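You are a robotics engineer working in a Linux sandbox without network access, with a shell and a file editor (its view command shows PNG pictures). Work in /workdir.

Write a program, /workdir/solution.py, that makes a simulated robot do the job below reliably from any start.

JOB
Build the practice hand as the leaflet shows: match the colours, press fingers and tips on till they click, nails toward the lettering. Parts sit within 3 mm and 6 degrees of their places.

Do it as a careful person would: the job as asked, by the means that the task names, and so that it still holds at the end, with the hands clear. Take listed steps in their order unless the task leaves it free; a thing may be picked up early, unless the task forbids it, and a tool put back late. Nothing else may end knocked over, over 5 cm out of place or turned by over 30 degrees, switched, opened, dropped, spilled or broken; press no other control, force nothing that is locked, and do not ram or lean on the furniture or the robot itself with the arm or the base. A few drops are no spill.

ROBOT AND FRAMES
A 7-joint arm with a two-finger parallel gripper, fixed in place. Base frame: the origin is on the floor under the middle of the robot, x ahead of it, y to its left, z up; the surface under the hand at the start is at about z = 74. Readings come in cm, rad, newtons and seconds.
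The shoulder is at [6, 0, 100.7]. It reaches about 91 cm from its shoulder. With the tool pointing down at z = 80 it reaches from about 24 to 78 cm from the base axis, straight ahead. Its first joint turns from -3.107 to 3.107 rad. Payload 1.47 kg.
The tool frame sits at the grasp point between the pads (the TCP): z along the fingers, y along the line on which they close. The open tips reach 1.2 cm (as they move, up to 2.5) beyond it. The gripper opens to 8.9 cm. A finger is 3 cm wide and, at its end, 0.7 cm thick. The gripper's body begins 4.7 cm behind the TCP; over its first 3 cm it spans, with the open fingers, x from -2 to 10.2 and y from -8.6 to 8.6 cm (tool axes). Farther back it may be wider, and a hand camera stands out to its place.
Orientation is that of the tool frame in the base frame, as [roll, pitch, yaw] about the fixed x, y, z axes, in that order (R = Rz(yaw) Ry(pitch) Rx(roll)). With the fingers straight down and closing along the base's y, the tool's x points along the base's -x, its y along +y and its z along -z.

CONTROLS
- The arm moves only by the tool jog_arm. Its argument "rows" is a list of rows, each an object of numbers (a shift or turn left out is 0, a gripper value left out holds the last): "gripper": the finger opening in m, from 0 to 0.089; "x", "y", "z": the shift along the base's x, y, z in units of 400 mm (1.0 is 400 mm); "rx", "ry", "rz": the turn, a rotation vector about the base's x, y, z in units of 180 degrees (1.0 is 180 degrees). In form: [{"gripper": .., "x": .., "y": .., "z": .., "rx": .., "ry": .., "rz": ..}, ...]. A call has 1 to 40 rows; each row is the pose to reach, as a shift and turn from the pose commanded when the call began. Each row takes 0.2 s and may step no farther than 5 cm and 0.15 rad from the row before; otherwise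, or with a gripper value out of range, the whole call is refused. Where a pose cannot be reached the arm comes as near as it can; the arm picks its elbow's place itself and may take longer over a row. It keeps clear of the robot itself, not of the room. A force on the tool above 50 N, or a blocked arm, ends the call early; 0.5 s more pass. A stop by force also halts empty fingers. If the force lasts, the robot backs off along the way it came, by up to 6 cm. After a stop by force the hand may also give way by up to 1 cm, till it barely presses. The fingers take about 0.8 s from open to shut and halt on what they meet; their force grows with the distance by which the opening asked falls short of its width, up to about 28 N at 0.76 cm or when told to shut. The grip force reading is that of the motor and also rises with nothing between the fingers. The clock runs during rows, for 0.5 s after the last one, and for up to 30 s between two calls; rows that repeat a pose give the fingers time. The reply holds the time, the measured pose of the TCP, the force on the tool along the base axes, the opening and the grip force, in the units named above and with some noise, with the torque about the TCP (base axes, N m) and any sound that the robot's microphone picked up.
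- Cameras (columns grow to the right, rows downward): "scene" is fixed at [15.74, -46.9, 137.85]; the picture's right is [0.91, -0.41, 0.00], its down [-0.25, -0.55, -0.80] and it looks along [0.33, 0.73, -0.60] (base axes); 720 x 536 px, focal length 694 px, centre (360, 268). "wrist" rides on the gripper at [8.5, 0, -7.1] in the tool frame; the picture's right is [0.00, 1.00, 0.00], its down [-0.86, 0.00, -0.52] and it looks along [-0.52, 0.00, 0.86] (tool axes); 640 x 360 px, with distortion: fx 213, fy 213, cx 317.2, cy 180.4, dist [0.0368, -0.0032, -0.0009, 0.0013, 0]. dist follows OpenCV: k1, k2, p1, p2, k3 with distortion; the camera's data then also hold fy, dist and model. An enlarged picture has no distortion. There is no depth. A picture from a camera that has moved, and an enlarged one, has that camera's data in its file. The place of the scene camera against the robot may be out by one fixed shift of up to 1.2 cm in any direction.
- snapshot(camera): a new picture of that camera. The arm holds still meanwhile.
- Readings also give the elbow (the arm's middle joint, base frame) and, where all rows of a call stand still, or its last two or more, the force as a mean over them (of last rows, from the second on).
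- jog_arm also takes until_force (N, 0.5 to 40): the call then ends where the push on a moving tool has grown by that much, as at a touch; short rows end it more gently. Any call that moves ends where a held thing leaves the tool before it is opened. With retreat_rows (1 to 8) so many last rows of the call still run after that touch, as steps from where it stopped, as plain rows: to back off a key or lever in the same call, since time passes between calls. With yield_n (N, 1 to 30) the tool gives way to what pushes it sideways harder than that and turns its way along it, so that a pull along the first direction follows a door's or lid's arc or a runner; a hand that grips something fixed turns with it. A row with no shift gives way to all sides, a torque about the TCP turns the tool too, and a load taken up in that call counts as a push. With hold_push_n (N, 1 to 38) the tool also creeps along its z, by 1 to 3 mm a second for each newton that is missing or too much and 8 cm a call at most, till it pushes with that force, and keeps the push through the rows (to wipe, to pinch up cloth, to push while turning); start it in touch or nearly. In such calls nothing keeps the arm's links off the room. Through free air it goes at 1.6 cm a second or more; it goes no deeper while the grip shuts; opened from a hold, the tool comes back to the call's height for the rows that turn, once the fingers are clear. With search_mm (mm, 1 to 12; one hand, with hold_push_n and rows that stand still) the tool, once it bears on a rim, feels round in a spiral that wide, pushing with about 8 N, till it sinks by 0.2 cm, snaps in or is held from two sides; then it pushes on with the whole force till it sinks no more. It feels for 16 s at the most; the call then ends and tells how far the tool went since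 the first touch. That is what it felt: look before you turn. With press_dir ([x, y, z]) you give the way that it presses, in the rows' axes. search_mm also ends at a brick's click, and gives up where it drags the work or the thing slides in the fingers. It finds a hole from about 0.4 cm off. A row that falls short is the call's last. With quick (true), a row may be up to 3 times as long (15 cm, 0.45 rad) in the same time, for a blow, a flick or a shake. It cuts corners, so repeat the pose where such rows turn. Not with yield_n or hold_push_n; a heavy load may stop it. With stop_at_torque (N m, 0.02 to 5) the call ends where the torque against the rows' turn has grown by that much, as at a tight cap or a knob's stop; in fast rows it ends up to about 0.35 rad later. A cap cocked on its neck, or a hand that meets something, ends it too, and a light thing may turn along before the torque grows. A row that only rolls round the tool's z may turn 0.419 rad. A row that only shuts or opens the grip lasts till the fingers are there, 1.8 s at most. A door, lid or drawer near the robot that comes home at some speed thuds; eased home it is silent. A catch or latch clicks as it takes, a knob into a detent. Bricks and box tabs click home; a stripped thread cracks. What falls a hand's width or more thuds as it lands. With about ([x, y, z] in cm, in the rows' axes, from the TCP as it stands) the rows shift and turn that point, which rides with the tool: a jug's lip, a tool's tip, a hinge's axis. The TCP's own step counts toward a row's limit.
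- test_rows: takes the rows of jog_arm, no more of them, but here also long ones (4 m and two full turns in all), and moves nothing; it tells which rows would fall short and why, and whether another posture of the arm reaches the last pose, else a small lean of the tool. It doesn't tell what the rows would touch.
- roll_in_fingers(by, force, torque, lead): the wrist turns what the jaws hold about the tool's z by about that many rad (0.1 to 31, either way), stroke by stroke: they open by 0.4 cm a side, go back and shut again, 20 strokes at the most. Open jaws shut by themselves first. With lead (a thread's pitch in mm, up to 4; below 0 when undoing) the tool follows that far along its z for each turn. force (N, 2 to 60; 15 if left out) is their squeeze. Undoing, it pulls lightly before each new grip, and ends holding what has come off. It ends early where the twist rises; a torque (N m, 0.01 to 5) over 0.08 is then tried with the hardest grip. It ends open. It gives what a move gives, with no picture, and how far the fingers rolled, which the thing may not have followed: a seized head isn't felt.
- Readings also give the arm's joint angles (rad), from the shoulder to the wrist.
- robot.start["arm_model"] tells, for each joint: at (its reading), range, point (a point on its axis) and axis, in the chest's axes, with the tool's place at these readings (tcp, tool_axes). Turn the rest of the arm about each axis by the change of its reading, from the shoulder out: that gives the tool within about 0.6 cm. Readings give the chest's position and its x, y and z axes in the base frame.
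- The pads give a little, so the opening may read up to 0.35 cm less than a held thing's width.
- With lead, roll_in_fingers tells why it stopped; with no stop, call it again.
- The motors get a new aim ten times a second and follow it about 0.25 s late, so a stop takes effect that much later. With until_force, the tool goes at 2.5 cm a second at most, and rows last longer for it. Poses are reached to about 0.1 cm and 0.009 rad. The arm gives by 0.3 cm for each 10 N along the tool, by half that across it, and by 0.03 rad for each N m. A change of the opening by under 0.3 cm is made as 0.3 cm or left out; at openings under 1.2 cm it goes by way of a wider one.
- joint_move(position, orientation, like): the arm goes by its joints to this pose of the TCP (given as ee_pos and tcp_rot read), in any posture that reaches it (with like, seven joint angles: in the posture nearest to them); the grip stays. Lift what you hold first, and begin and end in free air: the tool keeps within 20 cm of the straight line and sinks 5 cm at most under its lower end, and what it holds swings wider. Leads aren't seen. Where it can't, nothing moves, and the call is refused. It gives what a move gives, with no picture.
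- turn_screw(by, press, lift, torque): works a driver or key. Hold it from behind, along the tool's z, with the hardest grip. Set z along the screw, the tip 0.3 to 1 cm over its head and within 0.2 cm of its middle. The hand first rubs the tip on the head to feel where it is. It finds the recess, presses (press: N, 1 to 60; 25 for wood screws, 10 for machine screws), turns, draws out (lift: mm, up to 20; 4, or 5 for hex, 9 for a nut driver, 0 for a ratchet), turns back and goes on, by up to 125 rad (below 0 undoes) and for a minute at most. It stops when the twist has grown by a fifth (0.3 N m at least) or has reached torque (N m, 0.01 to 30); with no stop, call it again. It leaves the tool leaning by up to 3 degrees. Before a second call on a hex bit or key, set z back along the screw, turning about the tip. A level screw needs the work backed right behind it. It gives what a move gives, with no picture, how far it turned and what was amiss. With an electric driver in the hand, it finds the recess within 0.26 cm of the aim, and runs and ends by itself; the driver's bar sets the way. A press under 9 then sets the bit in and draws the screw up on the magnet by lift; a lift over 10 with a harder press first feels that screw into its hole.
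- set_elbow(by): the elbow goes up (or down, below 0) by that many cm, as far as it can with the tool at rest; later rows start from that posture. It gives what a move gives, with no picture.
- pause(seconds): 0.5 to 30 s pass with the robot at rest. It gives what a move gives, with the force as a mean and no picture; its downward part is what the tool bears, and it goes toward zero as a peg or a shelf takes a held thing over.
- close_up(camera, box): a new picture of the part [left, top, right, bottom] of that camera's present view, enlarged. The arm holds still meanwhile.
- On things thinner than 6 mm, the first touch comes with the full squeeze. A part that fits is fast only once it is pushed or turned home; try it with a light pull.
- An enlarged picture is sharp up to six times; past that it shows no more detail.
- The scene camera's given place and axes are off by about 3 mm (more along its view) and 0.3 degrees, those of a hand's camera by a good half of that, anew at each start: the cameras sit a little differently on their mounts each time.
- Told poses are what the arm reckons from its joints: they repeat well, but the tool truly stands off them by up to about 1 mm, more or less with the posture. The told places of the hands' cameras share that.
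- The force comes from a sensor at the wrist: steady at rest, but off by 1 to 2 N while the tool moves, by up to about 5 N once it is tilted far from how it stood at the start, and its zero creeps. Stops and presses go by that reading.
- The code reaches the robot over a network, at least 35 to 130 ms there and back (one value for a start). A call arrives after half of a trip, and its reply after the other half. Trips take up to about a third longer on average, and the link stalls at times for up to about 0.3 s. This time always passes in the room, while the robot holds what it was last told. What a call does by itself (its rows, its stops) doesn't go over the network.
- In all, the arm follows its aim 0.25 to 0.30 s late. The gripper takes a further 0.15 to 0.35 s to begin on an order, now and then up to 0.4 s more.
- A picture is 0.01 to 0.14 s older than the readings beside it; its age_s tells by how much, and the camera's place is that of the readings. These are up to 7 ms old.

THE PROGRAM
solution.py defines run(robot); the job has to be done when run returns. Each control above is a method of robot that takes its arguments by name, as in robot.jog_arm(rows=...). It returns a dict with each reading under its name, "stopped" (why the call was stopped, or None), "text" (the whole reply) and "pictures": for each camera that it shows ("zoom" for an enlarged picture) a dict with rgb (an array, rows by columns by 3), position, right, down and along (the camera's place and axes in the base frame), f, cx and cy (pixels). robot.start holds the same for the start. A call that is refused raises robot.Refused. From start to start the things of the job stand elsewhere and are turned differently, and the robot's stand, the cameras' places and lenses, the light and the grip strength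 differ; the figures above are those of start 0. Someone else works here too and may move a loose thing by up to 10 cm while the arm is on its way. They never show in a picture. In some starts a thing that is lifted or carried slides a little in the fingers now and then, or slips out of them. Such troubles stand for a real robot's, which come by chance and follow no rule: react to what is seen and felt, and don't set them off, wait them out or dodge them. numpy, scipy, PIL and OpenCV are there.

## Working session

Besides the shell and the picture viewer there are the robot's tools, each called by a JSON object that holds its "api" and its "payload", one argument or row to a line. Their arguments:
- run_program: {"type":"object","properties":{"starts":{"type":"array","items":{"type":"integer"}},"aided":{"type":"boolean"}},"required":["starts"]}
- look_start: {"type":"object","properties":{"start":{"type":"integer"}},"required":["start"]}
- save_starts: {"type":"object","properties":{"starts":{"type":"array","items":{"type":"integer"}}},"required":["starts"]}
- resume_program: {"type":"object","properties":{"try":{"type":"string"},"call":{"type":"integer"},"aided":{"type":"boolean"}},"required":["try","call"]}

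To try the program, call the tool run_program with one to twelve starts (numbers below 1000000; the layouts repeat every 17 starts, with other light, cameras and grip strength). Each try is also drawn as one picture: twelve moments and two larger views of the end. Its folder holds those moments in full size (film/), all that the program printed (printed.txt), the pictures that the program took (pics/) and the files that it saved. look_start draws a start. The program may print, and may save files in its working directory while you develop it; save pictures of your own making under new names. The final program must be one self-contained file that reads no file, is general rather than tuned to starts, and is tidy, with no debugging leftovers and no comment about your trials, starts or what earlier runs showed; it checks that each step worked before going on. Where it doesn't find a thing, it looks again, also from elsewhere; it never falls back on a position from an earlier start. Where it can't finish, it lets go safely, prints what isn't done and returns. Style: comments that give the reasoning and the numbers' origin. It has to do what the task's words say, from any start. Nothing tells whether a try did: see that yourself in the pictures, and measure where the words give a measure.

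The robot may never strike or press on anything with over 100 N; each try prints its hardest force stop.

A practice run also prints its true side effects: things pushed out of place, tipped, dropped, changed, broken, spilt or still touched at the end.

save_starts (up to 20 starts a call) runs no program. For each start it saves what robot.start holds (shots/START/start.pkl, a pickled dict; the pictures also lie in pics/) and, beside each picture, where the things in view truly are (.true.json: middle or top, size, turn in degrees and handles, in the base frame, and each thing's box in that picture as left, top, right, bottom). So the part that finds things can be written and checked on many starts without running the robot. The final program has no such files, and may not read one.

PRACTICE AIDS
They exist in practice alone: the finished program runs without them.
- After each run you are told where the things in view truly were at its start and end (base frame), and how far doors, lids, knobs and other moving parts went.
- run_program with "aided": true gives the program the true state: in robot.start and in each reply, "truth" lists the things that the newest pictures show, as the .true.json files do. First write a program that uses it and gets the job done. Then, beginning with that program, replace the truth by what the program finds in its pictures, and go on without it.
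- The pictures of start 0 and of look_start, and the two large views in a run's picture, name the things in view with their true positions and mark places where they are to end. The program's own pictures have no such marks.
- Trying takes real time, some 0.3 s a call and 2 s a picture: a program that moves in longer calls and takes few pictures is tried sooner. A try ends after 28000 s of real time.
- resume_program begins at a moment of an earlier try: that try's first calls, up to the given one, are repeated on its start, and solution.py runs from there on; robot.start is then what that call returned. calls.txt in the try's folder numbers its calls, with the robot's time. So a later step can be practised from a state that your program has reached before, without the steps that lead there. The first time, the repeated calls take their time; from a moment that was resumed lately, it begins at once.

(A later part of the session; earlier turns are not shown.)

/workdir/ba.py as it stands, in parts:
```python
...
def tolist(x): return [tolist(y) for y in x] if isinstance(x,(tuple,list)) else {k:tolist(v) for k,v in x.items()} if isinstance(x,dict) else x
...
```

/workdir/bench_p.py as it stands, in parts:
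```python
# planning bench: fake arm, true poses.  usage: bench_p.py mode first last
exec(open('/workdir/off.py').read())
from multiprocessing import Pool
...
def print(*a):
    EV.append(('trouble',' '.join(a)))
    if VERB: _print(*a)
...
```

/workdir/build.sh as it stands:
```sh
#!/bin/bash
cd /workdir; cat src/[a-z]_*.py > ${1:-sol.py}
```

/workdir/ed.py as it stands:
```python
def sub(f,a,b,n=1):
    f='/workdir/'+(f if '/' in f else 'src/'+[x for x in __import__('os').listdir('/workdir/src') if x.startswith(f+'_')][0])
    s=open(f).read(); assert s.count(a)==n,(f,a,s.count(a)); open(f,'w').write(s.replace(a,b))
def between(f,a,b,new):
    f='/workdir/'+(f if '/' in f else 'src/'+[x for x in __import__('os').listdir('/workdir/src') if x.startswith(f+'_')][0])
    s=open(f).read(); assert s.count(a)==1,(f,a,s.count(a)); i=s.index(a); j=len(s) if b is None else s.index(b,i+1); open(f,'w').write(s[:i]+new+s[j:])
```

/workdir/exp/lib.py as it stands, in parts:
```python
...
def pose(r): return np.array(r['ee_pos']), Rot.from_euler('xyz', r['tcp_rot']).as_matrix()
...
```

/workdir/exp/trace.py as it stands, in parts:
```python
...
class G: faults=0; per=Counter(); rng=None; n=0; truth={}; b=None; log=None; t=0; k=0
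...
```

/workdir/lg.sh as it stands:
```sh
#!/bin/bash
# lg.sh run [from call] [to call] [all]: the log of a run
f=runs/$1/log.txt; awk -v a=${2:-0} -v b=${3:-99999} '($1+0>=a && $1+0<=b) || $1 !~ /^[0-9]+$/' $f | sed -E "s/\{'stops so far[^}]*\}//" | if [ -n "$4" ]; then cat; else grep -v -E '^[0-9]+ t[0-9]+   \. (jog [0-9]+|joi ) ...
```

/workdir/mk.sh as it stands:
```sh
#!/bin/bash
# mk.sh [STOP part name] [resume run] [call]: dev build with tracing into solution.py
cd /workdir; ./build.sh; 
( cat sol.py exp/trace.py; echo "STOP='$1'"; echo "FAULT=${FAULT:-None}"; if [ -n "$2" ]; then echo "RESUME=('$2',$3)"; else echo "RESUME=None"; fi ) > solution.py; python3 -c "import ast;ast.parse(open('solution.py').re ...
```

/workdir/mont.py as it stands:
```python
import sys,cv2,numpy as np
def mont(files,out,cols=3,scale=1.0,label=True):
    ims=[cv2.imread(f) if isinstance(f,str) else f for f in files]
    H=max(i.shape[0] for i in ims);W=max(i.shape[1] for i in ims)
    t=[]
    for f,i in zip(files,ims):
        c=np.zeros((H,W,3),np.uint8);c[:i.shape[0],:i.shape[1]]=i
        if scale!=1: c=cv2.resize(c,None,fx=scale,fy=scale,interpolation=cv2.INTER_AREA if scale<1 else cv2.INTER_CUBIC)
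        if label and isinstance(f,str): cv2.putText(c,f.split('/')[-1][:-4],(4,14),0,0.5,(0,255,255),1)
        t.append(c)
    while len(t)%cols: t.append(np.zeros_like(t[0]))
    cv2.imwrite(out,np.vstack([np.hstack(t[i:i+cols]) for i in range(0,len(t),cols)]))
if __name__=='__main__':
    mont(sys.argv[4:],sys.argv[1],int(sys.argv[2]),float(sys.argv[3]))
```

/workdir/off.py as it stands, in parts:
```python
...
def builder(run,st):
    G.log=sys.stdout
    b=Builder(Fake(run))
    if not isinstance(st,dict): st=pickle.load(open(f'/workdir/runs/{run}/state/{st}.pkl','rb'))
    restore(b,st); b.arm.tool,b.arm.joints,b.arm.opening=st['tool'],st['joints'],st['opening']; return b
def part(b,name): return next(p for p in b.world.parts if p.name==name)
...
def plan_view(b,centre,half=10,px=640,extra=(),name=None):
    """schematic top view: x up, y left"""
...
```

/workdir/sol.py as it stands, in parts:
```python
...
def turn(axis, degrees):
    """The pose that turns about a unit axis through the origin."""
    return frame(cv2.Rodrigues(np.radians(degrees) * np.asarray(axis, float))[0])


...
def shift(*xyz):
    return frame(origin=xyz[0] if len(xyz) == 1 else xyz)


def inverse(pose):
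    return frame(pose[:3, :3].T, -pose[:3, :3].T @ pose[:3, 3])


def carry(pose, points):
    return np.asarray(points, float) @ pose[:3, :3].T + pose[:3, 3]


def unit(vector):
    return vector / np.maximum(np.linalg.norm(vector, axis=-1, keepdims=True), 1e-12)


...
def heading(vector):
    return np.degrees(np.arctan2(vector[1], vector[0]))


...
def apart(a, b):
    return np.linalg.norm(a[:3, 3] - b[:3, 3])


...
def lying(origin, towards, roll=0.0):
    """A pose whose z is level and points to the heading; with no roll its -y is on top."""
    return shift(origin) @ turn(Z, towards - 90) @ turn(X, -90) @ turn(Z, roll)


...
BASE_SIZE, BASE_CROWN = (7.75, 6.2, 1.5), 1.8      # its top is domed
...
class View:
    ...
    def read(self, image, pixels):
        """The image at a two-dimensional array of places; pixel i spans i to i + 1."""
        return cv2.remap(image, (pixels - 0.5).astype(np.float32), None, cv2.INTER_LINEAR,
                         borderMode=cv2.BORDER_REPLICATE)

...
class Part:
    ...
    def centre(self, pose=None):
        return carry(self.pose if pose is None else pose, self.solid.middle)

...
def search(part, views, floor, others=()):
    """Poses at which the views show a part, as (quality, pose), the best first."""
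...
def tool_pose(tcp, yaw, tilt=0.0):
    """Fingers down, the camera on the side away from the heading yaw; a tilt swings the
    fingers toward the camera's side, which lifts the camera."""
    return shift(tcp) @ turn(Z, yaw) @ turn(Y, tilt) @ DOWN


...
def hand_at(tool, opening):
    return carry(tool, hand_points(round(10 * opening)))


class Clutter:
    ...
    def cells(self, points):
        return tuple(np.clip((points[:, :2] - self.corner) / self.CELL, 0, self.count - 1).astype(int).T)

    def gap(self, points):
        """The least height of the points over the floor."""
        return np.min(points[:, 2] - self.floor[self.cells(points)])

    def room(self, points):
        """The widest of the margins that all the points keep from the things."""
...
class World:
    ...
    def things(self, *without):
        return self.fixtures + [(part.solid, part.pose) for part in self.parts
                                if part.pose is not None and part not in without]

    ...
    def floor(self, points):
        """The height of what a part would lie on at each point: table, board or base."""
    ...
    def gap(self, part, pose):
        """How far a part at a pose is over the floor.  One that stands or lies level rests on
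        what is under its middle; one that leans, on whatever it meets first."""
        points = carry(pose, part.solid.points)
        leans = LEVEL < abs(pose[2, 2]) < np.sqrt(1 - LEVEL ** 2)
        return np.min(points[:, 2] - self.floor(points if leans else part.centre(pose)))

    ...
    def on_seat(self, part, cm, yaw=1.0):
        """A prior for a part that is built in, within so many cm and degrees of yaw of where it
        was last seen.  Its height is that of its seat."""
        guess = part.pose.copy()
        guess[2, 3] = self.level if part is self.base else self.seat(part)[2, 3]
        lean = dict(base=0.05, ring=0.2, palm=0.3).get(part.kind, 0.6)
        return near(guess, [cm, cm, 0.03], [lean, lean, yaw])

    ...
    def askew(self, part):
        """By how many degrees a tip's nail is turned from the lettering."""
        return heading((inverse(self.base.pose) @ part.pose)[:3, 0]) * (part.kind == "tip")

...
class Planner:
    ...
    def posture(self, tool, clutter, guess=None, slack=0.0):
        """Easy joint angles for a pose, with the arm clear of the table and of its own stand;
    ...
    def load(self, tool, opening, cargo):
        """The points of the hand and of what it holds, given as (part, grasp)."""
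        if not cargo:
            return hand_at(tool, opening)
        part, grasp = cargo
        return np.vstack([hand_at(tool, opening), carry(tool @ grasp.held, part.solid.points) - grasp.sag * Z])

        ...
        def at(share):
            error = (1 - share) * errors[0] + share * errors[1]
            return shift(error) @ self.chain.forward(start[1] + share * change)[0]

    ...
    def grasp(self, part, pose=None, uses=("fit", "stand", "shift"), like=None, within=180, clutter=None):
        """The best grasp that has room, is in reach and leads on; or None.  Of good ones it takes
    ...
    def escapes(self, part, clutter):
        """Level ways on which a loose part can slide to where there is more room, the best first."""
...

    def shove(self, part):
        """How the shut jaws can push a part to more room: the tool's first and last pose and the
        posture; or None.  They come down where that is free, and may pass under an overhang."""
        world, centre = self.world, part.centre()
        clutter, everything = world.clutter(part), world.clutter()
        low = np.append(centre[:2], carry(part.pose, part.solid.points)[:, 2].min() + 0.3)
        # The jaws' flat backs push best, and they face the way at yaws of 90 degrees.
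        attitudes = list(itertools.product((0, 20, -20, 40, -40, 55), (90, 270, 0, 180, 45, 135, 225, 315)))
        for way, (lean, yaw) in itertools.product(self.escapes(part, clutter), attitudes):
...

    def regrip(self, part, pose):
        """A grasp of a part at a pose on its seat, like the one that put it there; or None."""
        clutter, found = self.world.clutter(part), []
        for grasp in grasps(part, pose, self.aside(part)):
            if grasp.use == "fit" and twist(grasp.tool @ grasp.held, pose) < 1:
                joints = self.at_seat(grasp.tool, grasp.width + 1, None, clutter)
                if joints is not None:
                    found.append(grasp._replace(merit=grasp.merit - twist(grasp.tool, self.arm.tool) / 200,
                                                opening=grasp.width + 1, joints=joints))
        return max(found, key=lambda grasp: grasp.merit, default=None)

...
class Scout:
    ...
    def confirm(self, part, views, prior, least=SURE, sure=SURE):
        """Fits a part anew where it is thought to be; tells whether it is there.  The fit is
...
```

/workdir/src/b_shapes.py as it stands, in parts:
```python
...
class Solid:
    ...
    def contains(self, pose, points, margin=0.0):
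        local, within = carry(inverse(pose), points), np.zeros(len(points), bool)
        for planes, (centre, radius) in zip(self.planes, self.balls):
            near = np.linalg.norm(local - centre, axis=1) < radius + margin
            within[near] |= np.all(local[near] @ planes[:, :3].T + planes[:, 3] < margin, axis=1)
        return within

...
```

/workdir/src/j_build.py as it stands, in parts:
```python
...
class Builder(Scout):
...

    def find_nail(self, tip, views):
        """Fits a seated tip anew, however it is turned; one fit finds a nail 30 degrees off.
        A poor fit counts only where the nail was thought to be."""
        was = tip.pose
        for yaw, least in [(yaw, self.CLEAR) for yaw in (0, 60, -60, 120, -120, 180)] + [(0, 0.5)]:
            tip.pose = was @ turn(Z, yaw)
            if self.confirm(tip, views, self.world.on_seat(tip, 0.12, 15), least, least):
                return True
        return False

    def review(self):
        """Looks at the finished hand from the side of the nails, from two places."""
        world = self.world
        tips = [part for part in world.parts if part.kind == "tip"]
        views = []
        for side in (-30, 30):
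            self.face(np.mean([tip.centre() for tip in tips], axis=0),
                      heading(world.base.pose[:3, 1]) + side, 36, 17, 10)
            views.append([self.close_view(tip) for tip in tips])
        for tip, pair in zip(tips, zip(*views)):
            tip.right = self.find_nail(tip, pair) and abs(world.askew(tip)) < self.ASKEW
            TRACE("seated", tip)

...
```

View /tmp/v.png

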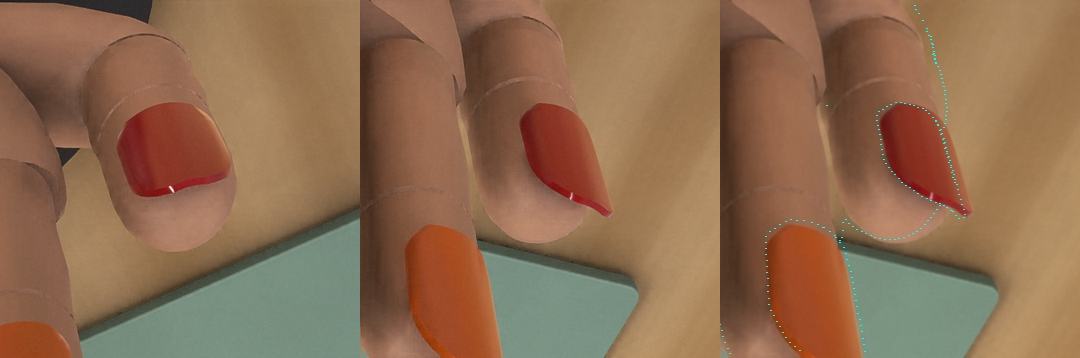

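```bash
cd /workdir && grep -n "def askew" -A8 src/g_room.py; grep -n "def confirm" -A22 src/i_scout.py; cat > /tmp/s.py <<'EOF'
import glob,re,pickle,numpy as np,os
rows=[]
for run in sorted(glob.glob('/workdir/runs/04[37]_*')+glob.glob('/workdir/runs/053_*')+glob.glob('/workdir/runs/062_*')):
    L=open(run+'/log.txt').read().split('\n'); rev=False; last=None; n=0; base=None
    for l in L:
        m=re.search(r'(?:cfm|confirm) base q .* yaw (-?\d+)/(-?\d+)',l)
        if m: base=int(m[1]),int(m[2])
        if 'build None' in l or 'step None' in l: rev=True; n+=1
        elif '== step' in l or '==== build' in l: rev=False
        m=re.search(r'(?:cfm|confirm) (\w+) tip q ([\d.]+) v2 moved \[(\S+) (\S+)',l)
        if m: last=float(m[2]),np.hypot(float(m[3]),float(m[4]))
        m=re.search(r'seated (\w+) tip \[.*?\] \[\S+ \S+ (\S+)\].* yaw (-?\d+)/(-?\d+)',l)
        if m and rev:
            w=lambda a:(a+180)%360-180
            rows.append((os.path.basename(run)[-3:],n,m[1],*last,float(m[2]),w(int(m[3])-int(m[4])),w(int(m[4])-base[1]),w(int(m[3])-base[0])))
print(len(rows))
first=[r for r in rows if r[1]==1]
for lo,hi in((0,.7),(.7,.8),(.8,.9),(.9,1.1)):
    e=np.array([r[6] for r in rows if lo<=r[3]<hi]); print(lo,hi,len(e),'err rms',e.std().round(1) if len(e) else '',np.abs(e).max() if len(e) else '')
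print('true askew at first review',np.bincount([abs(r[7]) for r in first]))
for r in rows:
    if abs(r[5])>=2.5 or abs(r[6])>=3 or abs(r[7])>=4 or r[3]<0.72: print(r[0],r[1],r[2],'q %.2f moved %.2f est %.1f err %d true %d vsbase %d'%r[3:])
EOF
./x /tmp/s.py
```

```text
203:    def askew(self, part):
204-        """By how many degrees a tip's nail is turned from the lettering."""
205-        return heading((inverse(self.base.pose) @ part.pose)[:3, 0]) * (part.kind == "tip")
206-
207-    def depth(self, part):
208-        """How far the post or the peg stands up from a part's seat."""
209-        ring = POST[2] - BASE_CROWN
210-        return dict(ring=ring, palm=ring - RING_SIZE[2]).get(part.kind, PEG_HEIGHT)
211-
247:    def confirm(self, part, views, prior, least=SURE, sure=SURE):
248-        """Fits a part anew where it is thought to be; tells whether it is there.  The fit is
249-        kept if it is sure."""
250-        pose, quality = fit(part.solid, part.pose, views, prior, self.world.things(part) + self.carried())
251-        TRACE("confirm", part, pose, quality, views=views)
252-        if quality >= sure:
253-            self.world.move(part, pose)
254-        return quality >= least
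255-
256-    def carried(self):
257-        return [(self.holds.solid, self.arm.tool @ self.grasp.held)] if self.holds else []
258-
259-    def look_over(self, part, yaw):
260-        """Looks down on a loose part and on those around it.  It takes a second viewpoint to
261-        tell how one lies that does not stand."""
262-        world, centre = self.world, part.centre()
263-        close, around = [], []
264-        for slant in (0,) if part.pose[2, 2] > 0.99 else (0, 24):
265-            self.face(centre, yaw, slant, 16 + 2 * part.solid.radius, 14, world.things(part))
266-            close.append(self.close_view(part))
267-            around.append([self.arm.view(centre, radius) for radius in (6.5, 13)])
268-        there = (self.confirm(part, close, world.on_floor(part, part.pose))
269-                 and not miscoloured(part, part.pose, close, world.things(part)))
330
0 0.7 19 err rms 2.5 5
0.7 0.8 29 err rms 1.0 3
0.8 0.9 47 err rms 0.9 2
0.9 1.1 235 err rms 0.7 3
true askew at first review [62 93 51 14  2  2  0  0  0  0  0  0  0  0  0  0  0  0  0  0  0  0  0  0
  0  0  0  0  0  0  0  0  0  1]
312 1 red q 0.69 moved 0.09 est -5.9 err -1 true -5 vsbase -6
312 2 red q 0.70 moved 0.04 est 0.5 err 0 true 0 vsbase 0
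314 1 red q 0.70 moved 0.19 est 1.1 err 1 true -1 vsbase 0
314 1 green q 0.95 moved 0.06 est 3.1 err 0 true 2 vsbase 2
315 1 red q 0.40 moved 0.16 est -0.4 err -2 true -1 vsbase -3
315 2 red q 0.69 moved 0.01 est 1.4 err 0 true -1 vsbase -1
316 1 orange q 0.98 moved 0.31 est 3.2 err 0 true 3 vsbase 3
319 1 red q 0.66 moved 0.15 est 4.2 err 3 true 2 vsbase 5
319 2 red q 0.61 moved 0.10 est 1.2 err 5 true -3 vsbase 2
320 1 red q 0.76 moved 0.12 est -3.1 err -2 true -1 vsbase -3
323 1 purple q 0.97 moved 0.06 est 4.4 err 0 true 4 vsbase 4
324 1 red q 0.65 moved 0.13 est 4.0 err 3 true 1 vsbase 4
324 2 red q 0.62 moved 0.14 est 0.9 err 5 true -4 vsbase 1
325 1 orange q 0.98 moved 0.06 est -3.0 err 0 true -3 vsbase -3
325 1 purple q 0.98 moved 0.09 est -2.7 err -1 true -1 vsbase -2
327 1 green q 0.96 moved 0.11 est 2.6 err 0 true 2 vsbase 2
328 1 orange q 0.93 moved 0.05 est 2.8 err 2 true 0 vsbase 2
328 1 green q 0.89 moved 0.05 est 3.1 err 2 true 0 vsbase 2
328 1 blue q 0.93 moved 0.06 est 3.5 err 2 true 1 vsbase 3
330 1 blue q 0.94 moved 0.16 est 3.1 err 1 true 3 vsbase 4
332 1 red q 0.65 moved 0.13 est 0.8 err 0 true -1 vsbase -1
333 1 purple q 0.97 moved 0.03 est -2.6 err -1 true -2 vsbase -3
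334 1 orange q 0.99 moved 0.01 est -3.0 err 0 true -2 vsbase -2
334 1 purple q 0.93 moved 0.07 est 29.9 err -3 true 33 vsbase 30
334 2 orange q 0.97 moved 0.19 est -5.0 err 0 true -4 vsbase -4
334 2 green q 0.96 moved 0.11 est -3.3 err 0 true -3 vsbase -3
334 2 blue q 0.99 moved 0.04 est -2.6 err 0 true -2 vsbase -2
334 3 green q 0.91 moved 0.04 est -2.9 err 1 true -3 vsbase -2
334 3 purple q 0.92 moved 0.06 est 3.6 err 1 true 3 vsbase 4
335 1 red q 0.85 moved 0.05 est -2.5 err 0 true -2 vsbase -2
336 1 red q 0.73 moved 0.56 est -0.1 err 3 true -2 vsbase 1
336 1 orange q 0.81 moved 0.23 est -3.8 err 2 true -5 vsbase -3
336 1 green q 0.91 moved 0.16 est -2.8 err -2 true 0 vsbase -2
337 1 red q 0.69 moved 0.23 est -2.3 err -2 true 0 vsbase -2
338 1 red q 0.58 moved 0.27 est -0.8 err -1 true 1 vsbase 0
339 1 blue q 0.92 moved 0.16 est -2.7 err -2 true -1 vsbase -3
340 1 red q 0.66 moved 0.22 est 0.8 err 0 true 1 vsbase 1
341 1 red q 0.64 moved 0.44 est -3.0 err -1 true -1 vsbase -2
342 1 red q 0.71 moved 0.02 est -2.7 err -1 true -2 vsbase -3
342 2 red q 0.70 moved 0.07 est -2.9 err -1 true -2 vsbase -3
345 1 red q 0.72 moved 0.26 est -3.0 err 1 true -3 vsbase -2
345 1 green q 0.96 moved 0.09 est 3.7 err 1 true 4 vsbase 5
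345 2 red q 0.76 moved 0.09 est -5.0 err 0 true -4 vsbase -4
345 2 purple q 0.99 moved 0.09 est -2.8 err 0 true -2 vsbase -2
345 3 purple q 0.99 moved 0.02 est -2.5 err 0 true -2 vsbase -2
346 1 red q 0.71 moved 0.06 est -3.7 err 0 true -3 vsbase -3
346 2 red q 0.66 moved 0.02 est -1.6 err -1 true 0 vsbase -1
347 1 red q 0.62 moved 0.28 est -0.4 err 0 true 0 vsbase 0
347 1 purple q 0.84 moved 0.09 est 2.9 err 2 true 1 vsbase 3
347 2 red q 0.68 moved 0.01 est -0.0 err 0 true 0 vsbase 0
347 2 purple q 0.87 moved 0.04 est 2.7 err 2 true 1 vsbase 3
348 1 red q 0.76 moved 0.18 est 3.9 err 0 true 3 vsbase 3
349 2 red q 0.84 moved 0.07 est 2.5 err 0 true 1 vsbase 1
349 2 orange q 0.99 moved 0.03 est 2.7 err 1 true 0 vsbase 1
350 1 red q 0.70 moved 0.21 est -3.1 err -3 true -2 vsbase -5
350 2 red q 0.67 moved 0.21 est -2.0 err -4 true 1 vsbase -3
350 2 orange q 0.94 moved 0.06 est -2.7 err 0 true -4 vsbase -4
350 2 green q 0.87 moved 0.04 est -3.5 err -1 true -4 vsbase -5
350 2 blue q 0.88 moved 0.11 est -2.7 err 0 true -4 vsbase -4
350 2 purple q 0.82 moved 0.20 est -3.4 err -1 true -4 vsbase -5
350 3 red q 0.66 moved 0.24 est 3.9 err -4 true 6 vsbase 2
350 3 purple q 0.91 moved 0.04 est 4.3 err 1 true 2 vsbase 3
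354 1 red q 0.61 moved 0.13 est -3.4 err -2 true -1 vsbase -3
354 2 red q 0.69 moved 0.08 est -2.6 err -2 true -1 vsbase -3
356 1 red q 0.74 moved 0.11 est -2.7 err 0 true -3 vsbase -3
```

```bash
cd /workdir && cat > /tmp/e1.py <<'EOF'
from ed import *
between('j', '    def find_nail(self, tip, views):', '    def review(self):', '''    def nail_right(self, tip, views):
        """Fits a seated tip anew, however it is turned (one fit finds a nail 30 degrees off), and
        tells whether it is right.  A poor fit counts only where the nail was thought to be, and
        with 4 degrees more to spare: sheen on a nail puts it out by that much."""
        was, trials = tip.pose, [(yaw, self.CLEAR, 0) for yaw in (0, 60, -60, 120, -120, 180)]
        for yaw, least, spare in trials + [(0, 0.5, 4)]:
            tip.pose = was @ turn(Z, yaw)
            if self.confirm(tip, views, self.world.on_seat(tip, 0.12, 15), least, least):
                return abs(self.world.askew(tip)) < self.ASKEW + spare
        return False

''')
sub('j', 'tip.right = self.find_nail(tip, pair) and abs(world.askew(tip)) < self.ASKEW', 'tip.right = self.nail_right(tip, pair)')
EOF
./x /tmp/e1.py && ./build.sh && grep -n "def nail_right" -A24 src/j_build.py | tail -16; sed -n 371,391p src/h_plan.py; for s in 355 357; do ./lg.sh 062_start$s | grep -E "no way|shove|recognise (green|blue) tip" | tail -6 | cut -c1-170; ls runs/062_start$s/state | sort -n | tail -4 | tr '\n' ' '; done
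```

```text
343-        return False
344-
345-    def review(self):
346-        """Looks at the finished hand from the side of the nails, from two places."""
347-        world = self.world
348-        tips = [part for part in world.parts if part.kind == "tip"]
349-        views = []
350-        for side in (-30, 30):
351-            self.face(np.mean([tip.centre() for tip in tips], axis=0),
352-                      heading(world.base.pose[:3, 1]) + side, 36, 17, 10)
353-            views.append([self.close_view(tip) for tip in tips])
354-        for tip, pair in zip(tips, zip(*views)):
355-            tip.right = self.nail_right(tip, pair)
356-            TRACE("seated", tip)
357-
358-    def lose(self):
                       for solid, pose in things + world.boards)

        def merit(way):         # the hand needs 1 cm beside a thing for each 3 cm of that one's height
            points = body[::len(body) // 30 + 1] + way
            room = (np.linalg.norm(points[:, None, :2] - around[:, :2], axis=2)
                    - (around[:, 2] - world.level) / 3)
            centre = part.centre() + way
            rolls = np.linalg.norm(np.cross(unit(way), part.pose[:3, 2])) * part.digit
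            return (np.mean(room.min(1, initial=3)) + min(world.inside(centre), 3) - 3 * self.awkward(centre)
                    - 0.05 * np.linalg.norm(way) - rolls)

        def frees(way):
            pose = shift(way) @ part.pose
            return self.grasp(part, shift(-world.gap(part, pose) * Z) @ pose, clutter=clutter)

        ways, most = [], caught(np.zeros(3))
        for towards in range(0, 360, 15):
            line = np.outer(np.arange(1, 11), turn(Z, towards)[:3, 0])
            ways += list(itertools.takewhile(lambda way: caught(way) <= most, line))[1::2]
        ways.sort(key=merit, reverse=True)
        return sorted(ways[:40], key=lambda way: not frees(way)) + ways[40:]
41 t28 recognise green tip [0.81, 0.81, 0.77, 0.36] T(0) d[-0.18 -0.12 -0.06] tilt 91/92 yaw 108/104 at [21.2 18.7 1.6]
41 t28 recognise blue tip [0.8, 0.78, 0.73, 0.26] T(0) d[-0.04 -0.20 0.29] tilt 92/91 yaw -146/-149 at [12.3 3.8 1.2]
801 t938 recognise green tip [0.79, 0.78, 0.76, 0.38] T(0) d[-0.23 -0.01 -0.43] tilt 90/90 yaw -161/-161 at [-2.0 7.0 0.5]
812 t952 PRINT Trying again: no way to take the green tip
824 t994 PRINT Trying again: no way to take the green tip
834 t1028 PRINT Giving up: no way to take the green tip
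790.pkl 791.pkl 812.pkl 824.pkl 42 t35 recognise green tip [0.71, 0.71, 0.68, 0.22] T(0) d[-0.08 -0.01 0.03] tilt 87/92 yaw 58/48 at [24.8 28.1 1.1]
45 t53 recognise green tip [0.96, 0.81] T(0) d[0.01 -0.09 -0.19] tilt 93/92 yaw 45/48 at [24.8 28.2 0.9]
766 t914 recognise blue tip [0.9, 0.89, 0.82] T(0) d[0.00 -0.00 -0.53] tilt 89/90 yaw 82/82 at [7.8 3.0 0.4]
776 t925 PRINT Trying again: no way to take the blue tip
786 t960 PRINT Trying again: no way to take the blue tip
796 t995 PRINT Giving up: no way to take the blue tip
735.pkl 755.pkl 776.pkl 786.pkl 
```

```bash
cd /workdir && cat > /tmp/d.py <<'EOF'
exec(open('/workdir/off.py').read())
ims=[]
for run,st,name,c,yaw in (('062_start355',812,'green tip',[28.5,56.0,74.9],-161),('062_start357',776,'blue tip',[41.9,18.1,74.9],82)):
    b=builder(run,st); p=part(b,name); w=b.world; plan=b.plan
    f=sorted(glob.glob(f'/workdir/runs/{run}/fits/*c_{name.replace(" ","-")}*'))[-1]; d=pickle.load(open(f,'rb')); p.pose=d['pose']; p.misses=[]
    pickle.dump(p.pose,open(f'/tmp/pose_{run}.pkl','wb'))
    print(run,f[-30:],p.centre(),'local',carry(inverse(w.base.pose),p.centre()),'axis local',w.base.pose[:3,:3].T@p.pose[:3,2],'robot at',carry(inverse(w.base.pose),plan.chain.shoulder))
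    clutter=w.clutter(p)
    ways=plan.escapes(p,clutter); print(len(ways),[ (w.base.pose[:3,:3].T@x)[:2].round(1).tolist() for x in ways[:14]])
    t=time.time(); print(plan.shove(p), time.time()-t)
    ims.append(plan_view(b,w.base.centre(),half=14,px=480))
cv2.imwrite('/tmp/v.png',np.hstack(ims))
EOF
./x /tmp/d.py; grep -n "^def hand_at" -B32 -A8 src/g_room.py | head -70
```

```text
062_start355 /fits/0834_155_c_green-tip.pkl [28.37 55.99 74.89] local [-1.95  7.06  0.92] axis local [-0.99 -0.15 -0.02] robot at [ 48.47 -26.03  26.67]
65 [[10.0, 0.6], [9.5, 3.2], [7.6, 2.5], [8.0, 0.5], [5.7, 1.9], [8.3, 5.5], [6.7, 4.4], [5.0, 3.3], [6.0, 0.4], [3.3, 2.2], [2.7, 3.0], [4.0, 4.5], [3.8, 1.3], [5.3, 6.0]]
None 50.44711756706238
062_start357 7/fits/0796_116_c_blue-tip.pkl [41.92 18.05 74.94] local [7.78 3.   0.97] axis local [-0.54  0.84 -0.02] robot at [ 44.78 -12.62  26.76]
45 [[-3.4, 7.2], [-4.3, 9.0], [4.9, -3.4], [3.9, -4.6], [-1.5, 7.9], [-1.1, 5.9], [0.5, 6.0], [5.7, -2.0], [-2.6, 5.4], [6.0, -0.5], [4.0, -0.3], [3.9, 0.7], [3.8, -1.3], [3.6, 1.7]]
None 37.47543525695801
1-
2-
3-# ---------------------------------------------------------------- room to move
4-
5-def surface(pieces, spacing):
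6-    """Points all over convex pieces, about so far apart."""
7-    points = []
8-    for corners in pieces:
9-        for triangle in corners[ConvexHull(corners).simplices]:
10-            n = int(np.linalg.norm(triangle - np.roll(triangle, 1, 0), axis=1).max() / spacing) + 1
11-            i, j = np.triu_indices(n + 1)
12-            points.append(np.column_stack([i, j - i, n - j]) @ triangle / n)
13-    points = np.vstack(points)
14-    first = np.unique(np.round(points / (0.8 * spacing)), axis=0, return_index=True)[1]
15-    return np.vstack([points[first], *pieces]).astype(np.float32)
16-
17-
18-@functools.lru_cache(maxsize=None)
19-def hand_points(millimetres):
20-    opening = millimetres / 10
21-    return np.vstack([surface(jaws_solid(opening).corners, 0.3), surface(hand_pieces(opening), 0.8)])
22-
23-
24:def hand_at(tool, opening):
25-    return carry(tool, hand_points(round(10 * opening)))
26-
27-
28-class Clutter:
29-    """Height maps of the floor (table and boards) and of what stands on it.  What clears them
30-    at some pose can also come straight down to that pose."""
31-    CELL = 0.125
32-    MARGINS = (0.125, 0.25, 0.5, 1.0, 2.0)
```

View /tmp/v.png

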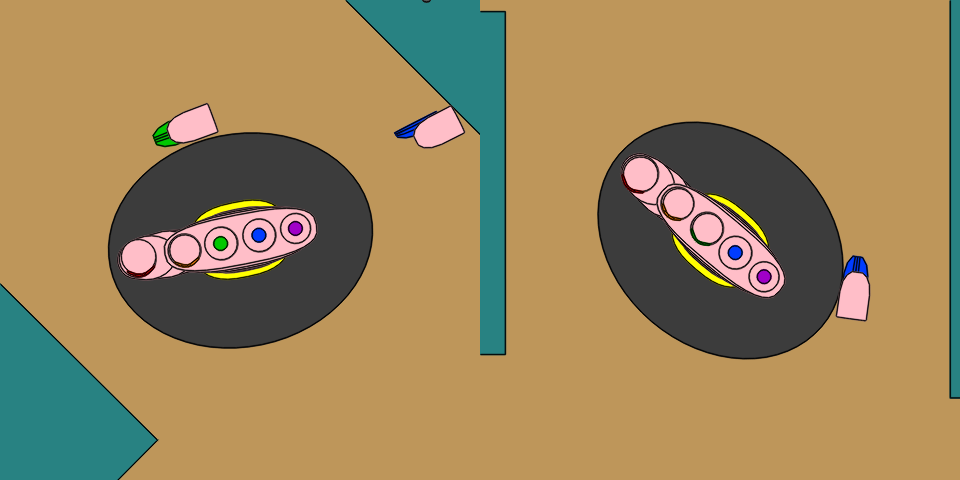

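```bash
cd /workdir && cat > /tmp/d.py <<'EOF'
exec(open('/workdir/off.py').read())
def shove(self, part, offsets):
    why=Counter()
    world, centre = self.world, part.centre()
    clutter, everything = world.clutter(part), world.clutter()
    low = np.append(centre[:2], carry(part.pose, part.solid.points)[:, 2].min() + 0.3)
    attitudes = list(itertools.product((0, 20, -20, 40, -40, 55), (90, 270, 0, 180, 45, 135, 225, 315), offsets))
    ok=[]
    for way, (lean, yaw, off) in itertools.product(self.escapes(part, clutter)[:10], attitudes):
        tool = tool_pose((0, 0, 0), heading(way) + yaw, lean)
        points = hand_at(tool, 0)
        tool = shift(low + off*np.cross(Z,unit(way)) - points[points[:, 2] < points[:, 2].min() + 0.05].mean(0)) @ tool
        points = hand_at(tool, 0)
        tips = points[points[:, 2] < centre[2] + 1]
        reach = np.arange(-part.solid.radius - 6, -1, 0.5)[:, None] * unit(way)
        touch = next((at for at in reach if part.solid.contains(part.pose, tips + at).any()), reach[-1])
        for start in (touch - back * unit(way) for back in (1, 2, 3, 5)):
            track = np.linspace(start, touch + way, 20)[:, None]
            rise = max(0, 0.3 + np.max(world.floor(tips + track) - tips[:, 2])) * Z
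            if low[2] + rise[2] < centre[2] + 0.1 and everything.room(points + start + rise) >= 0.25:
                break
        else:
            why['start tips' if everything.room(tips + start + rise) < 0.25 else 'start body']+=1; continue
        first, last = (shift(at[0] + rise) @ tool for at in track[[0, -1]])
        swept = np.vstack(points[points[:, 2] < world.level + 27] + track + rise)
        if clutter.gap(swept) < 0.2: why['floor']+=1; continue
        swept = swept[swept[:, 2] < clutter.tops[1][clutter.cells(swept)] + 0.25]
        hit=[swept[solid.contains(pose, swept, 0.2)] for solid, pose in world.things(part)]; hit=np.vstack(hit)
        if len(hit): why['sweep low' if hit[:,2].max()<77 else 'sweep high']+=1; continue
        joints = self.reach(first, 0, None, everything)
        if joints is None or self.posture(last, clutter, joints) is None: why['reach']+=1; continue
        ok.append(((world.base.pose[:3,:3].T@way)[:2].round(1).tolist(),lean,yaw,off))
    print(why,len(ok),ok[:8])
for run,st,name in (('062_start355',812,'green tip'),('062_start357',776,'blue tip')):
    b=builder(run,st); p=part(b,name); p.pose=pickle.load(open(f'/tmp/pose_{run}.pkl','rb')); p.misses=[]
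    shove(b.plan,p,(0,)); shove(b.plan,p,(1,-1))
EOF
./x /tmp/d.py; grep -n "^def hand_pieces" -A22 src/b_shapes.py;  grep -n "^def jaws_solid" -A14 src/b_shapes.py
```

```text
Counter({'start body': 390, 'start tips': 54, 'sweep high': 24, 'sweep low': 12}) 0 []
Counter({'start body': 595, 'start tips': 195, 'reach': 57, 'sweep low': 43, 'sweep high': 25}) 45 [([10.0, 0.6], 20, 0, 1), ([10.0, 0.6], 40, 0, 1), ([10.0, 0.6], 40, 45, 1), ([10.0, 0.6], -40, 180, 1), ([10.0, 0.6], 55, 0, 1), ([10.0, 0.6], 55, 45, 1), ([9.5, 3.2], 40, 0, 1), ([9.5, 3.2], 40, 45, 1)]
Counter({'start body': 385, 'start tips': 47, 'sweep high': 43, 'sweep low': 5}) 0 []
Counter({'start body': 702, 'sweep high': 112, 'start tips': 81, 'sweep low': 46, 'reach': 12}) 7 [([-3.4, 7.2], 55, 315, -1), ([-4.3, 9.0], 55, 315, -1), ([3.9, -4.6], 55, 90, 1), ([3.9, -4.6], 55, 135, 1), ([-1.5, 7.9], 55, 315, -1), ([-1.1, 5.9], 55, 315, -1), ([-2.6, 5.4], 55, 315, -1)]
190:def hand_pieces(opening):
191-    """The rest of the hand in the tool frame, as convex pieces with 2 mm to spare."""
192-    swing = np.degrees(np.arcsin((opening / 2 - JAW_PIVOT[0]) / JAW_LINK))
193-    tip, half = jaw_tip(opening), opening / 2
194-    knuckle = carry(shift(0, 3.5, -8.8) @ turn(X, -swing),
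195-                    [[0, -1.5, 0], [0, 1.3, -0.5], [0, 3.0, 4.4], [0, 2.6, 5.2], [0, -1.5, 6.0]])[:, 1:]
196-    finger = [(half + 0.3, tip - 3.4), (half + 1.9, tip - 3.4), (half + 3.4, tip - 5.2),
197-              (half + 0.3, tip - 6.0)]
198-    links = [np.array([(x, side * y, z) for y, z in profile for x in (-1.6, 1.6)])
199-             for side in (-1, 1) for profile in (knuckle, finger)]
200-    body = np.vstack([block((-2.3, 2.3), (-5.2, 5.2), (-4.5,)), block((-3.9, 3.9), (-5.2, 5.2), (-15,))])
201-    box = block((-5.6, -3.0), (-1.8, 1.8), (-7.7, -12.1))
202-    camera = np.array([(x, y, -z) for x, z in ((7.1, 7.4), (9.5, 6.1), (11.1, 8.8), (8.8, 10.2))
203-                       for y in (-1.6, 1.6)])
204-    bracket = np.vstack([block((8.5,), (-1, 1), (-8.3, -10.3)), block((3.0,), (-1, 1), (-12, -14.2))])
205-    flange = np.vstack([oval(z, 4.3, 6.2, count=12) for z in (-15, -19)])
206-    return links + [body, box, camera, bracket, flange]
207-
208-
209-def knuckles_solid(opening):
210-    """The links and the body behind the jaws, which hide a part of the hand camera's view."""
211-    return Solid([(None, piece) for piece in hand_pieces(opening)[:5]])
179:def jaws_solid(opening):
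180-    tip, pieces = jaw_tip(opening), []
181-    for side, (half, inner, outer, back, r) in itertools.product((-1, 1), JAW_LAYERS):
182-        edge = [(half, tip - JAW_LENGTH)] + [(half - r + r * np.cos(t), tip - back - r + r * np.sin(t))
183-                                             for t in np.radians([0, 30, 60, 90])]
184-        corners = [(x * sign, side * (opening / 2 + y), z)
185-                   for x, z in edge for sign in (-1, 1) for y in (inner, outer)]
186-        pieces.append(("black" if half > 1 else None, corners))
187-    return Solid(pieces, lowest=tip - 2.5)
188-
189-
190-def hand_pieces(opening):
191-    """The rest of the hand in the tool frame, as convex pieces with 2 mm to spare."""
192-    swing = np.degrees(np.arcsin((opening / 2 - JAW_PIVOT[0]) / JAW_LINK))
193-    tip, half = jaw_tip(opening), opening / 2
```

```bash
cd /workdir && cat > /tmp/e1.py <<'EOF'
from ed import *
between('h', '    def shove(self, part):', '    def regrip(self, part, pose):', '''    def pushers(self, part, way):
        """Yields poses of the shut jaws, low down, as they meet a part that is to slide by way.  Their
        flat backs push best, and face the way at yaws of 90 degrees.  A part that lies along the
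        rim of the base can only be met off its middle."""
        centre = part.centre()
        low = np.append(centre[:2], carry(part.pose, part.solid.points)[:, 2].min() + 0.3)
        for aside, lean, yaw in itertools.product((0, 0.8, -0.8), (0, 20, -20, 40, -40, 55),
                                                  (90, 270, 0, 180, 45, 135, 225, 315)):
            tool = tool_pose(aside * np.cross(Z, unit(way)), heading(way) + yaw, lean)
            points = hand_at(tool, 0) - tool[:3, 3]
            tool = shift(low - points[points[:, 2] < points[:, 2].min() + 0.05].mean(0)) @ tool
            points = hand_at(tool, 0)
            tips = points[points[:, 2] < centre[2] + 1]
            for at in np.arange(-part.solid.radius - 6, 0, 0.5)[:, None] * unit(way):
                if part.solid.contains(part.pose, tips + at).any():
                    yield shift(at) @ tool
                    break

    def shove(self, part):
        """How the shut jaws can push a part to more room: the tool's first and last pose and the
        posture; or None.  They come down where that is free, and may pass under an overhang."""
        world, middle = self.world, part.centre()[2]
        clutter, everything = world.clutter(part), world.clutter()
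        for way, tool in ((way, tool) for way in self.escapes(part, clutter)
                          for tool in self.pushers(part, way)):
            points = hand_at(tool, 0)
            tips = points[points[:, 2] < middle + 1]
            for back in (1, 2, 3, 5):
                track = np.linspace(-back * unit(way), way, 20)[:, None]
                track += max(0, 0.3 + np.max(world.floor(tips + track) - tips[:, 2])) * Z
                if tips[:, 2].min() + track[0, 0, 2] < middle + 0.1 and everything.room(points + track[0]) >= 0.25:
                    break
            else:
                continue
            first, last = (shift(at[0]) @ tool for at in track[[0, -1]])
            swept = np.vstack(points[points[:, 2] < world.level + 27] + track)
            if any(apart(miss, first) < 1.5 for miss in part.misses) or clutter.gap(swept) < 0.2:
                continue
            swept = swept[swept[:, 2] < clutter.tops[1][clutter.cells(swept)] + 0.25]
            if not any(solid.contains(pose, swept, 0.2).any() for solid, pose in world.things(part)):
                joints = self.reach(first, 0, None, everything)
                if joints is not None and self.posture(last, clutter, joints) is not None:
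                    return first, last, joints

''')
sub('h','''                track += max(0, 0.3 + np.max(world.floor(tips + track) - tips[:, 2])) * Z
                if tips[:, 2].min() + track[0, 0, 2] < middle + 0.1 and everything.room(points + track[0]) >= 0.25:
''','''                rise = max(0, 0.3 + np.max(world.floor(tips + track) - tips[:, 2]))
                track += rise * Z
                if tips[:, 2].min() + rise < middle + 0.1 and everything.room(points + track[0]) >= 0.25:
''')
EOF
./x /tmp/e1.py && ./build.sh && cat > bench_r.py <<'EOF'
# parts lying along the base's rim: is there a grasp or a push?
exec(open('/workdir/off.py').read())
run,st,name=sys.argv[1],int(sys.argv[2]),sys.argv[3]
b=builder(run,st); G.log=open('/dev/null','w'); p=part(b,name); w=b.world; plan=b.plan
ref=pickle.load(open('/tmp/pose_062_start357.pkl','rb'))
out=[]
for t in range(0,360,30):
    a,bb=BASE_SIZE[:2]; r=np.radians(t); at=np.array([a*np.cos(r),bb*np.sin(r),0]); n=unit(np.array([np.cos(r)/a,np.sin(r)/bb,0]))
    sign=1 if t%60 else -1
    pose=w.base.pose@lying((0,0,0),heading(n)+90*sign,-sign*100)
    pose=shift(carry(w.base.pose,at+0.85*n+Z)-p.centre(pose))@pose; p.pose=shift(-w.gap(p,pose)*Z)@pose; p.misses=[]
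    t0=time.time(); g=plan.grasp(p)
    if g: out.append('%d:G'%t); continue
    s=plan.shove(p); out.append('%d:%s(%.0fs)'%(t,'S' if s else 'NONE',time.time()-t0))
print(run,'robot dir %.0f'%heading(carry(inverse(w.base.pose),plan.chain.shoulder)),*out)
EOF
(timeout 550 ./x bench_r.py 062_start355 812 "green tip" & timeout 550 ./x bench_r.py 062_start357 776 "blue tip"; wait); cat x
```

```text
062_start357 robot dir -16 0:S(27s) 30:S(34s) 60:G 90:S(17s) 120:NONE(85s) 150:NONE(71s) 180:S(34s) 210:S(37s) 240:S(35s) 270:S(45s) 300:G 330:S(19s)
062_start355 robot dir -28 0:S(50s) 30:S(39s) 60:S(53s) 90:S(26s) 120:S(71s) 150:S(89s) 180:S(65s) 210:S(24s) 240:S(26s) 270:G 300:G 330:S(28s)
#!/bin/bash
# x file: run a script with /workdir importable, single-threaded
cd /workdir; export OMP_NUM_THREADS=1 OPENBLAS_NUM_THREADS=1; f=$1; shift; python3 -c "exec(open('$f').read())" "$@"
```

```bash
cd /workdir && ./mk.sh "blue tip" 062_start355 812
```

```text
(no output)
```

{"api": "resume_program", "payload": {
  "try": "062_start355",
  "call": 812,
  "aided": true
}}

```text
start 355: the program ran to its end; ended at 1265 s after 119 calls; force stops 0; side effects: none; picture: runs/063_start355/film.png
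truly, at the start (base frame, cm): hand base middle [21.9, 52.8, 76.7], turned -79.0 degrees; wrist ring middle [17.1, 76.7, 75.5], turned -110.0 degrees; plastic palm middle [12.1, 83.0, 79.8], turned -149.0 degrees; plastic thumb middle [60.7, 35.2, 75.0], turned 180.0 degrees; red nailed fingertip middle [34.4, 32.5, 75.7], turned 79.0 degrees; orange pegged finger middle [50.2, 31.0, 74.9], turned -52.0 degrees; orange nailed fingertip middle [46.4, 47.4, 75.6], turned 26.0 degrees; green pegged finger middle [45.8, 52.6, 75.7], turned -92.0 degrees; green nailed fingertip middle [44.8, 36.2, 75.6], turned 104.0 degrees; blue pegged finger middle [49.6, 25.4, 74.9], turned 139.0 degrees; blue nailed fingertip middle [28.2, 41.7, 74.8], turned -149.0 degrees; purple pegged finger middle [48.9, 21.0, 74.8], turned -97.0 degrees; purple nailed fingertip middle [54.3, 33.4, 74.7], turned 94.0 degrees; parts board middle [11.0, 71.1, 75.2], turned -45.0 degrees; parts board middle [42.4, 39.6, 74.8], turned -45.0 degrees
truly, at the end (base frame, cm): hand base middle [21.9, 52.8, 76.7], turned -79.0 degrees; wrist ring middle [21.9, 52.8, 76.5], turned 101.0 degrees; plastic palm middle [21.6, 54.1, 82.2], turned -79.0 degrees; red nailed fingertip middle [20.7, 58.8, 86.9], turned -79.0 degrees; orange pegged finger middle [21.3, 56.0, 88.9], turned 81.0 degrees; orange nailed fingertip middle [21.2, 56.0, 92.2], turned -78.0 degrees; green pegged finger middle [21.7, 53.9, 89.5], turned -24.0 degrees; green nailed fingertip middle [27.9, 47.8, 74.9], turned -177.0 degrees; blue pegged finger middle [22.1, 51.7, 89.1], turned -1.0 degrees; blue nailed fingertip middle [28.2, 41.7, 74.8], turned -149.0 degrees; purple pegged finger middle [22.5, 49.5, 88.2], turned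 -32.0 degrees; purple nailed fingertip middle [54.3, 33.4, 74.7], turned 94.0 degrees; parts board middle [42.4, 39.6, 74.8], turned -45.0 degrees; practice hand leaflet middle [45.5, 75.0, 87.3], turned -43.0 degrees; parts board middle [11.0, 71.1, 75.2], turned -45.0 degrees
Trying again: no way to take the green tip
Trying again: no way to take the green tip
Giving up: no way to take the green tip
Not done: green tip, blue tip, purple tip
```

```bash
cd /workdir && r=$(ls -t runs | head -1); ./lg.sh $r | grep -E "shove|PRINT|recognise|stopped|grasp|seated|Error" | cut -c1-150; ./mk.sh "purple tip" 062_start357 776
```

```text
824 t967 shove green tip [28.62 58.30 77.03] [2.85 -10.63 0.00] [-0.17 0.62 -0.77]
829 t1004   . jog 37 {'until_force': 5.0} [29.44 55.30 77.03] F [-0.3 0.2 -0.1] o 0.00 22.70  stopped in row 13: FORCE 
839 t1014 recognise green tip [0.83, 0.82, 0.81, 0.79] T(0) d[-0.15 -0.14 -0.36] tilt 93/90 yaw -157/-158 at [0.5 6.9 0.6]
849 t1025 shove green tip [29.56 56.82 76.90] [2.59 -9.66 0.00] [-0.71 0.41 -0.57]
867 t1082 recognise green tip [0.81, 0.79, 0.47, 0.41] T(0) d[-0.10 -0.13 0.04] tilt 91/90 yaw -175/-170 at [3.8 6.2 1.0]
877 t1093 shove green tip [30.58 52.77 76.85] [0.00 -5.00 0.00] [-0.82 0.00 -0.57]
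899 t1154 recognise green tip [0.81, 0.8, 0.74, 0.55] T(0) d[-0.12 -0.09 -0.30] tilt 91/90 yaw -178/-177 at [6.0 4.8 0.6]
909 t1163 PRINT Trying again: no way to take the green tip
919 t1198 PRINT Trying again: no way to take the green tip
929 t1233 PRINT Giving up: no way to take the green tip
930 t1265 PRINT Not done: green tip, blue tip, purple tip
```

{"api": "resume_program", "payload": {
  "try": "062_start357",
  "call": 776,
  "aided": true
}}

```text
start 357: the program ran to its end; ended at 1361 s after 233 calls; force stops 0; side effects: none; picture: runs/064_start357/film.png
truly, at the start (base frame, cm): hand base middle [44.6, 25.9, 76.7], turned -130.0 degrees; wrist ring middle [55.6, 42.6, 75.5], turned 13.0 degrees; plastic palm middle [54.2, 54.1, 79.8], turned -83.0 degrees; plastic thumb middle [52.5, 1.3, 75.8], turned -45.0 degrees; red nailed fingertip middle [48.2, -0.4, 75.7], turned 47.0 degrees; orange pegged finger middle [39.0, 1.1, 75.7], turned 152.0 degrees; orange nailed fingertip middle [49.1, -5.4, 75.6], turned -12.0 degrees; green pegged finger middle [54.8, 7.4, 75.7], turned -150.0 degrees; green nailed fingertip middle [50.5, -11.1, 74.9], turned 48.0 degrees; blue pegged finger middle [55.8, -3.0, 77.7], turned -90.0 degrees; blue nailed fingertip middle [42.8, 11.9, 75.6], turned 88.0 degrees; purple pegged finger middle [50.8, 6.0, 76.7], turned -90.0 degrees; purple nailed fingertip middle [55.1, -13.2, 74.7], turned 38.0 degrees; parts board middle [48.0, 3.0, 74.8], turned -90.0 degrees; practice hand leaflet middle [74.7, 16.5, 87.3], turned -83.0 degrees
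truly, at the end (base frame, cm): hand base middle [44.6, 25.9, 76.7], turned -130.0 degrees; wrist ring middle [44.6, 25.9, 76.5], turned 49.0 degrees; plastic palm middle [45.6, 26.9, 82.2], turned -130.0 degrees; plastic thumb middle [48.7, 30.6, 84.5], turned 125.0 degrees; red nailed fingertip middle [48.7, 30.6, 86.8], turned -129.0 degrees; orange pegged finger middle [46.8, 28.4, 88.9], turned 152.0 degrees; orange nailed fingertip middle [46.8, 28.4, 92.2], turned -129.0 degrees; green pegged finger middle [45.4, 26.7, 89.5], turned -4.0 degrees; green nailed fingertip middle [45.4, 26.7, 93.4], turned -130.0 degrees; blue pegged finger middle [44.0, 25.0, 89.1], turned -43.0 degrees; blue nailed fingertip middle [43.9, 25.1, 92.7], turned -129.0 degrees; purple pegged finger middle [42.5, 23.4, 88.2], turned -50.0 degrees; purple nailed fingertip middle [55.1, -13.2, 74.7], turned 38.0 degrees; parts board middle [48.0, 3.0, 74.8], turned -90.0 degrees; parts board middle [48.0, 47.5, 75.2], turned -90.0 degrees; practice hand leaflet middle [74.7, 16.5, 87.3], turned -83.0 degrees
```

```bash
cd /workdir && r=$(ls -t runs | head -1); ./lg.sh $r | grep -E "shove|PRINT|recognise|stopped|grasp|seated|Error" | cut -c1-150
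```

```text
786 t933 shove blue tip [38.33 17.43 76.85] [8.69 -2.33 0.00] [-0.41 0.71 -0.57]
791 t972   . jog 31 {'until_force': 5.0} [39.64 17.19 76.93] F [-1.7 0.5 0.4] o 0.00 22.70  stopped in row 7: FORCE 
802 t984 recognise blue tip [0.85, 0.84, 0.64, 0.64] T(0) d[0.02 0.03 -0.15] tilt 92/90 yaw 81/84 at [7.3 3.8 0.8]
813 t995 shove blue tip [47.71 17.25 76.85] [-8.69 -2.33 0.00] [-0.21 0.79 -0.57]
829 t1050 recognise blue tip [0.89, 0.89, 0.88, 0.64] T(0) d[-0.10 -0.03 -0.70] tilt 88/90 yaw 73/72 at [8.5 1.8 0.2]
840 t1062 shove blue tip [36.92 18.57 76.85] [7.79 -4.50 0.00] [-0.21 0.79 -0.57]
845 t1101   . jog 31 {'until_force': 5.0} [37.95 18.02 76.93] F [-1.6 0.5 0.2] o 0.00 22.80  stopped in row 6: FORCE 
856 t1114 recognise blue tip [0.87, 0.84, 0.63, 0.43] T(0) d[0.05 -0.03 -0.79] tilt 88/90 yaw 75/73 at [8.3 2.4 0.1]
867 t1125 shove blue tip [44.69 16.27 76.85] [-8.00 0.00 0.00] [0.00 0.82 -0.57]
883 t1182 recognise blue tip [0.82, 0.59, 0.49, 0.36] T(0) d[0.00 0.03 -0.36] tilt 90/90 yaw 68/68 at [9.0 -0.1 0.6]
893 t1192 shove blue tip [35.21 20.60 77.75] [9.53 -5.50 0.00] [-0.09 0.33 -0.94]
898 t1230   . jog 37 {'until_force': 5.0} [44.17 15.52 77.76] F [-0.5 0.3 0.0] o 0.00 22.80  stopped in row 37: FORCE 
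909 t1245 recognise blue tip [0.84, 0.77, 0.66, 0.65] T(0) d[0.04 -0.06 -0.47] tilt 88/90 yaw 120/119 at [5.1 5.9 0.5]
919 t1254 grasp blue tip shift merit -7.12 lean 1 camz -0.00 w 2.73 open 3.93 q [0.5 0.3 -0.1 2.4 0.1 0.5 1.4]
923 t1260 grasp blue tip shift merit -7.13 lean 0 camz -0.00 w 2.73 open 3.93 q [0.5 0.3 -0.1 2.4 0.1 0.5 1.4]
935 t1276   . jog 11 {'until_force': 3.0} [53.22 15.33 76.88] F [0.2 0.4 0.3] o 2.73 27.60  stopped in row 8: FORCE 
948 t1287 grasp blue tip stand merit 0.07 lean 26 camz -0.43 w 1.88 open 3.08 q [0.4 0.7 0.0 1.7 -0.2 1.2 -0.3]
952 t1292 grasp blue tip stand merit 0.07 lean 25 camz -0.42 w 1.88 open 3.08 q [0.4 0.7 0.0 1.7 -0.2 1.2 -0.3]
967 t1312   . jog 11 {'until_force': 3.0} [54.96 20.44 76.43] F [-0.9 0.7 0.2] o 1.71 27.40  stopped in row 7: FORCE 
981 t1328 grasp blue tip fit merit -0.43 lean 0 camz 0.00 w 1.88 open 3.08 q [0.2 0.5 0.2 1.9 -0.2 0.7 0.7]
985 t1333 grasp blue tip fit merit -0.41 lean 0 camz 0.00 w 1.88 open 3.08 q [0.2 0.5 0.2 1.9 -0.2 0.7 0.6]
998 t1350   . jog 7 {'until_force': 5.0} [43.77 24.94 94.33] F [0.6 0.6 -2.1] o 1.83 28.10  stopped in row 6: FORCE 
1008 t1360 seated blue tip [0.05 0.01 0.00] [-0.2 0.0 0.1] T(0) d[0.00 -0.09 -0.02] tilt 0/0 yaw -130/-129
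```

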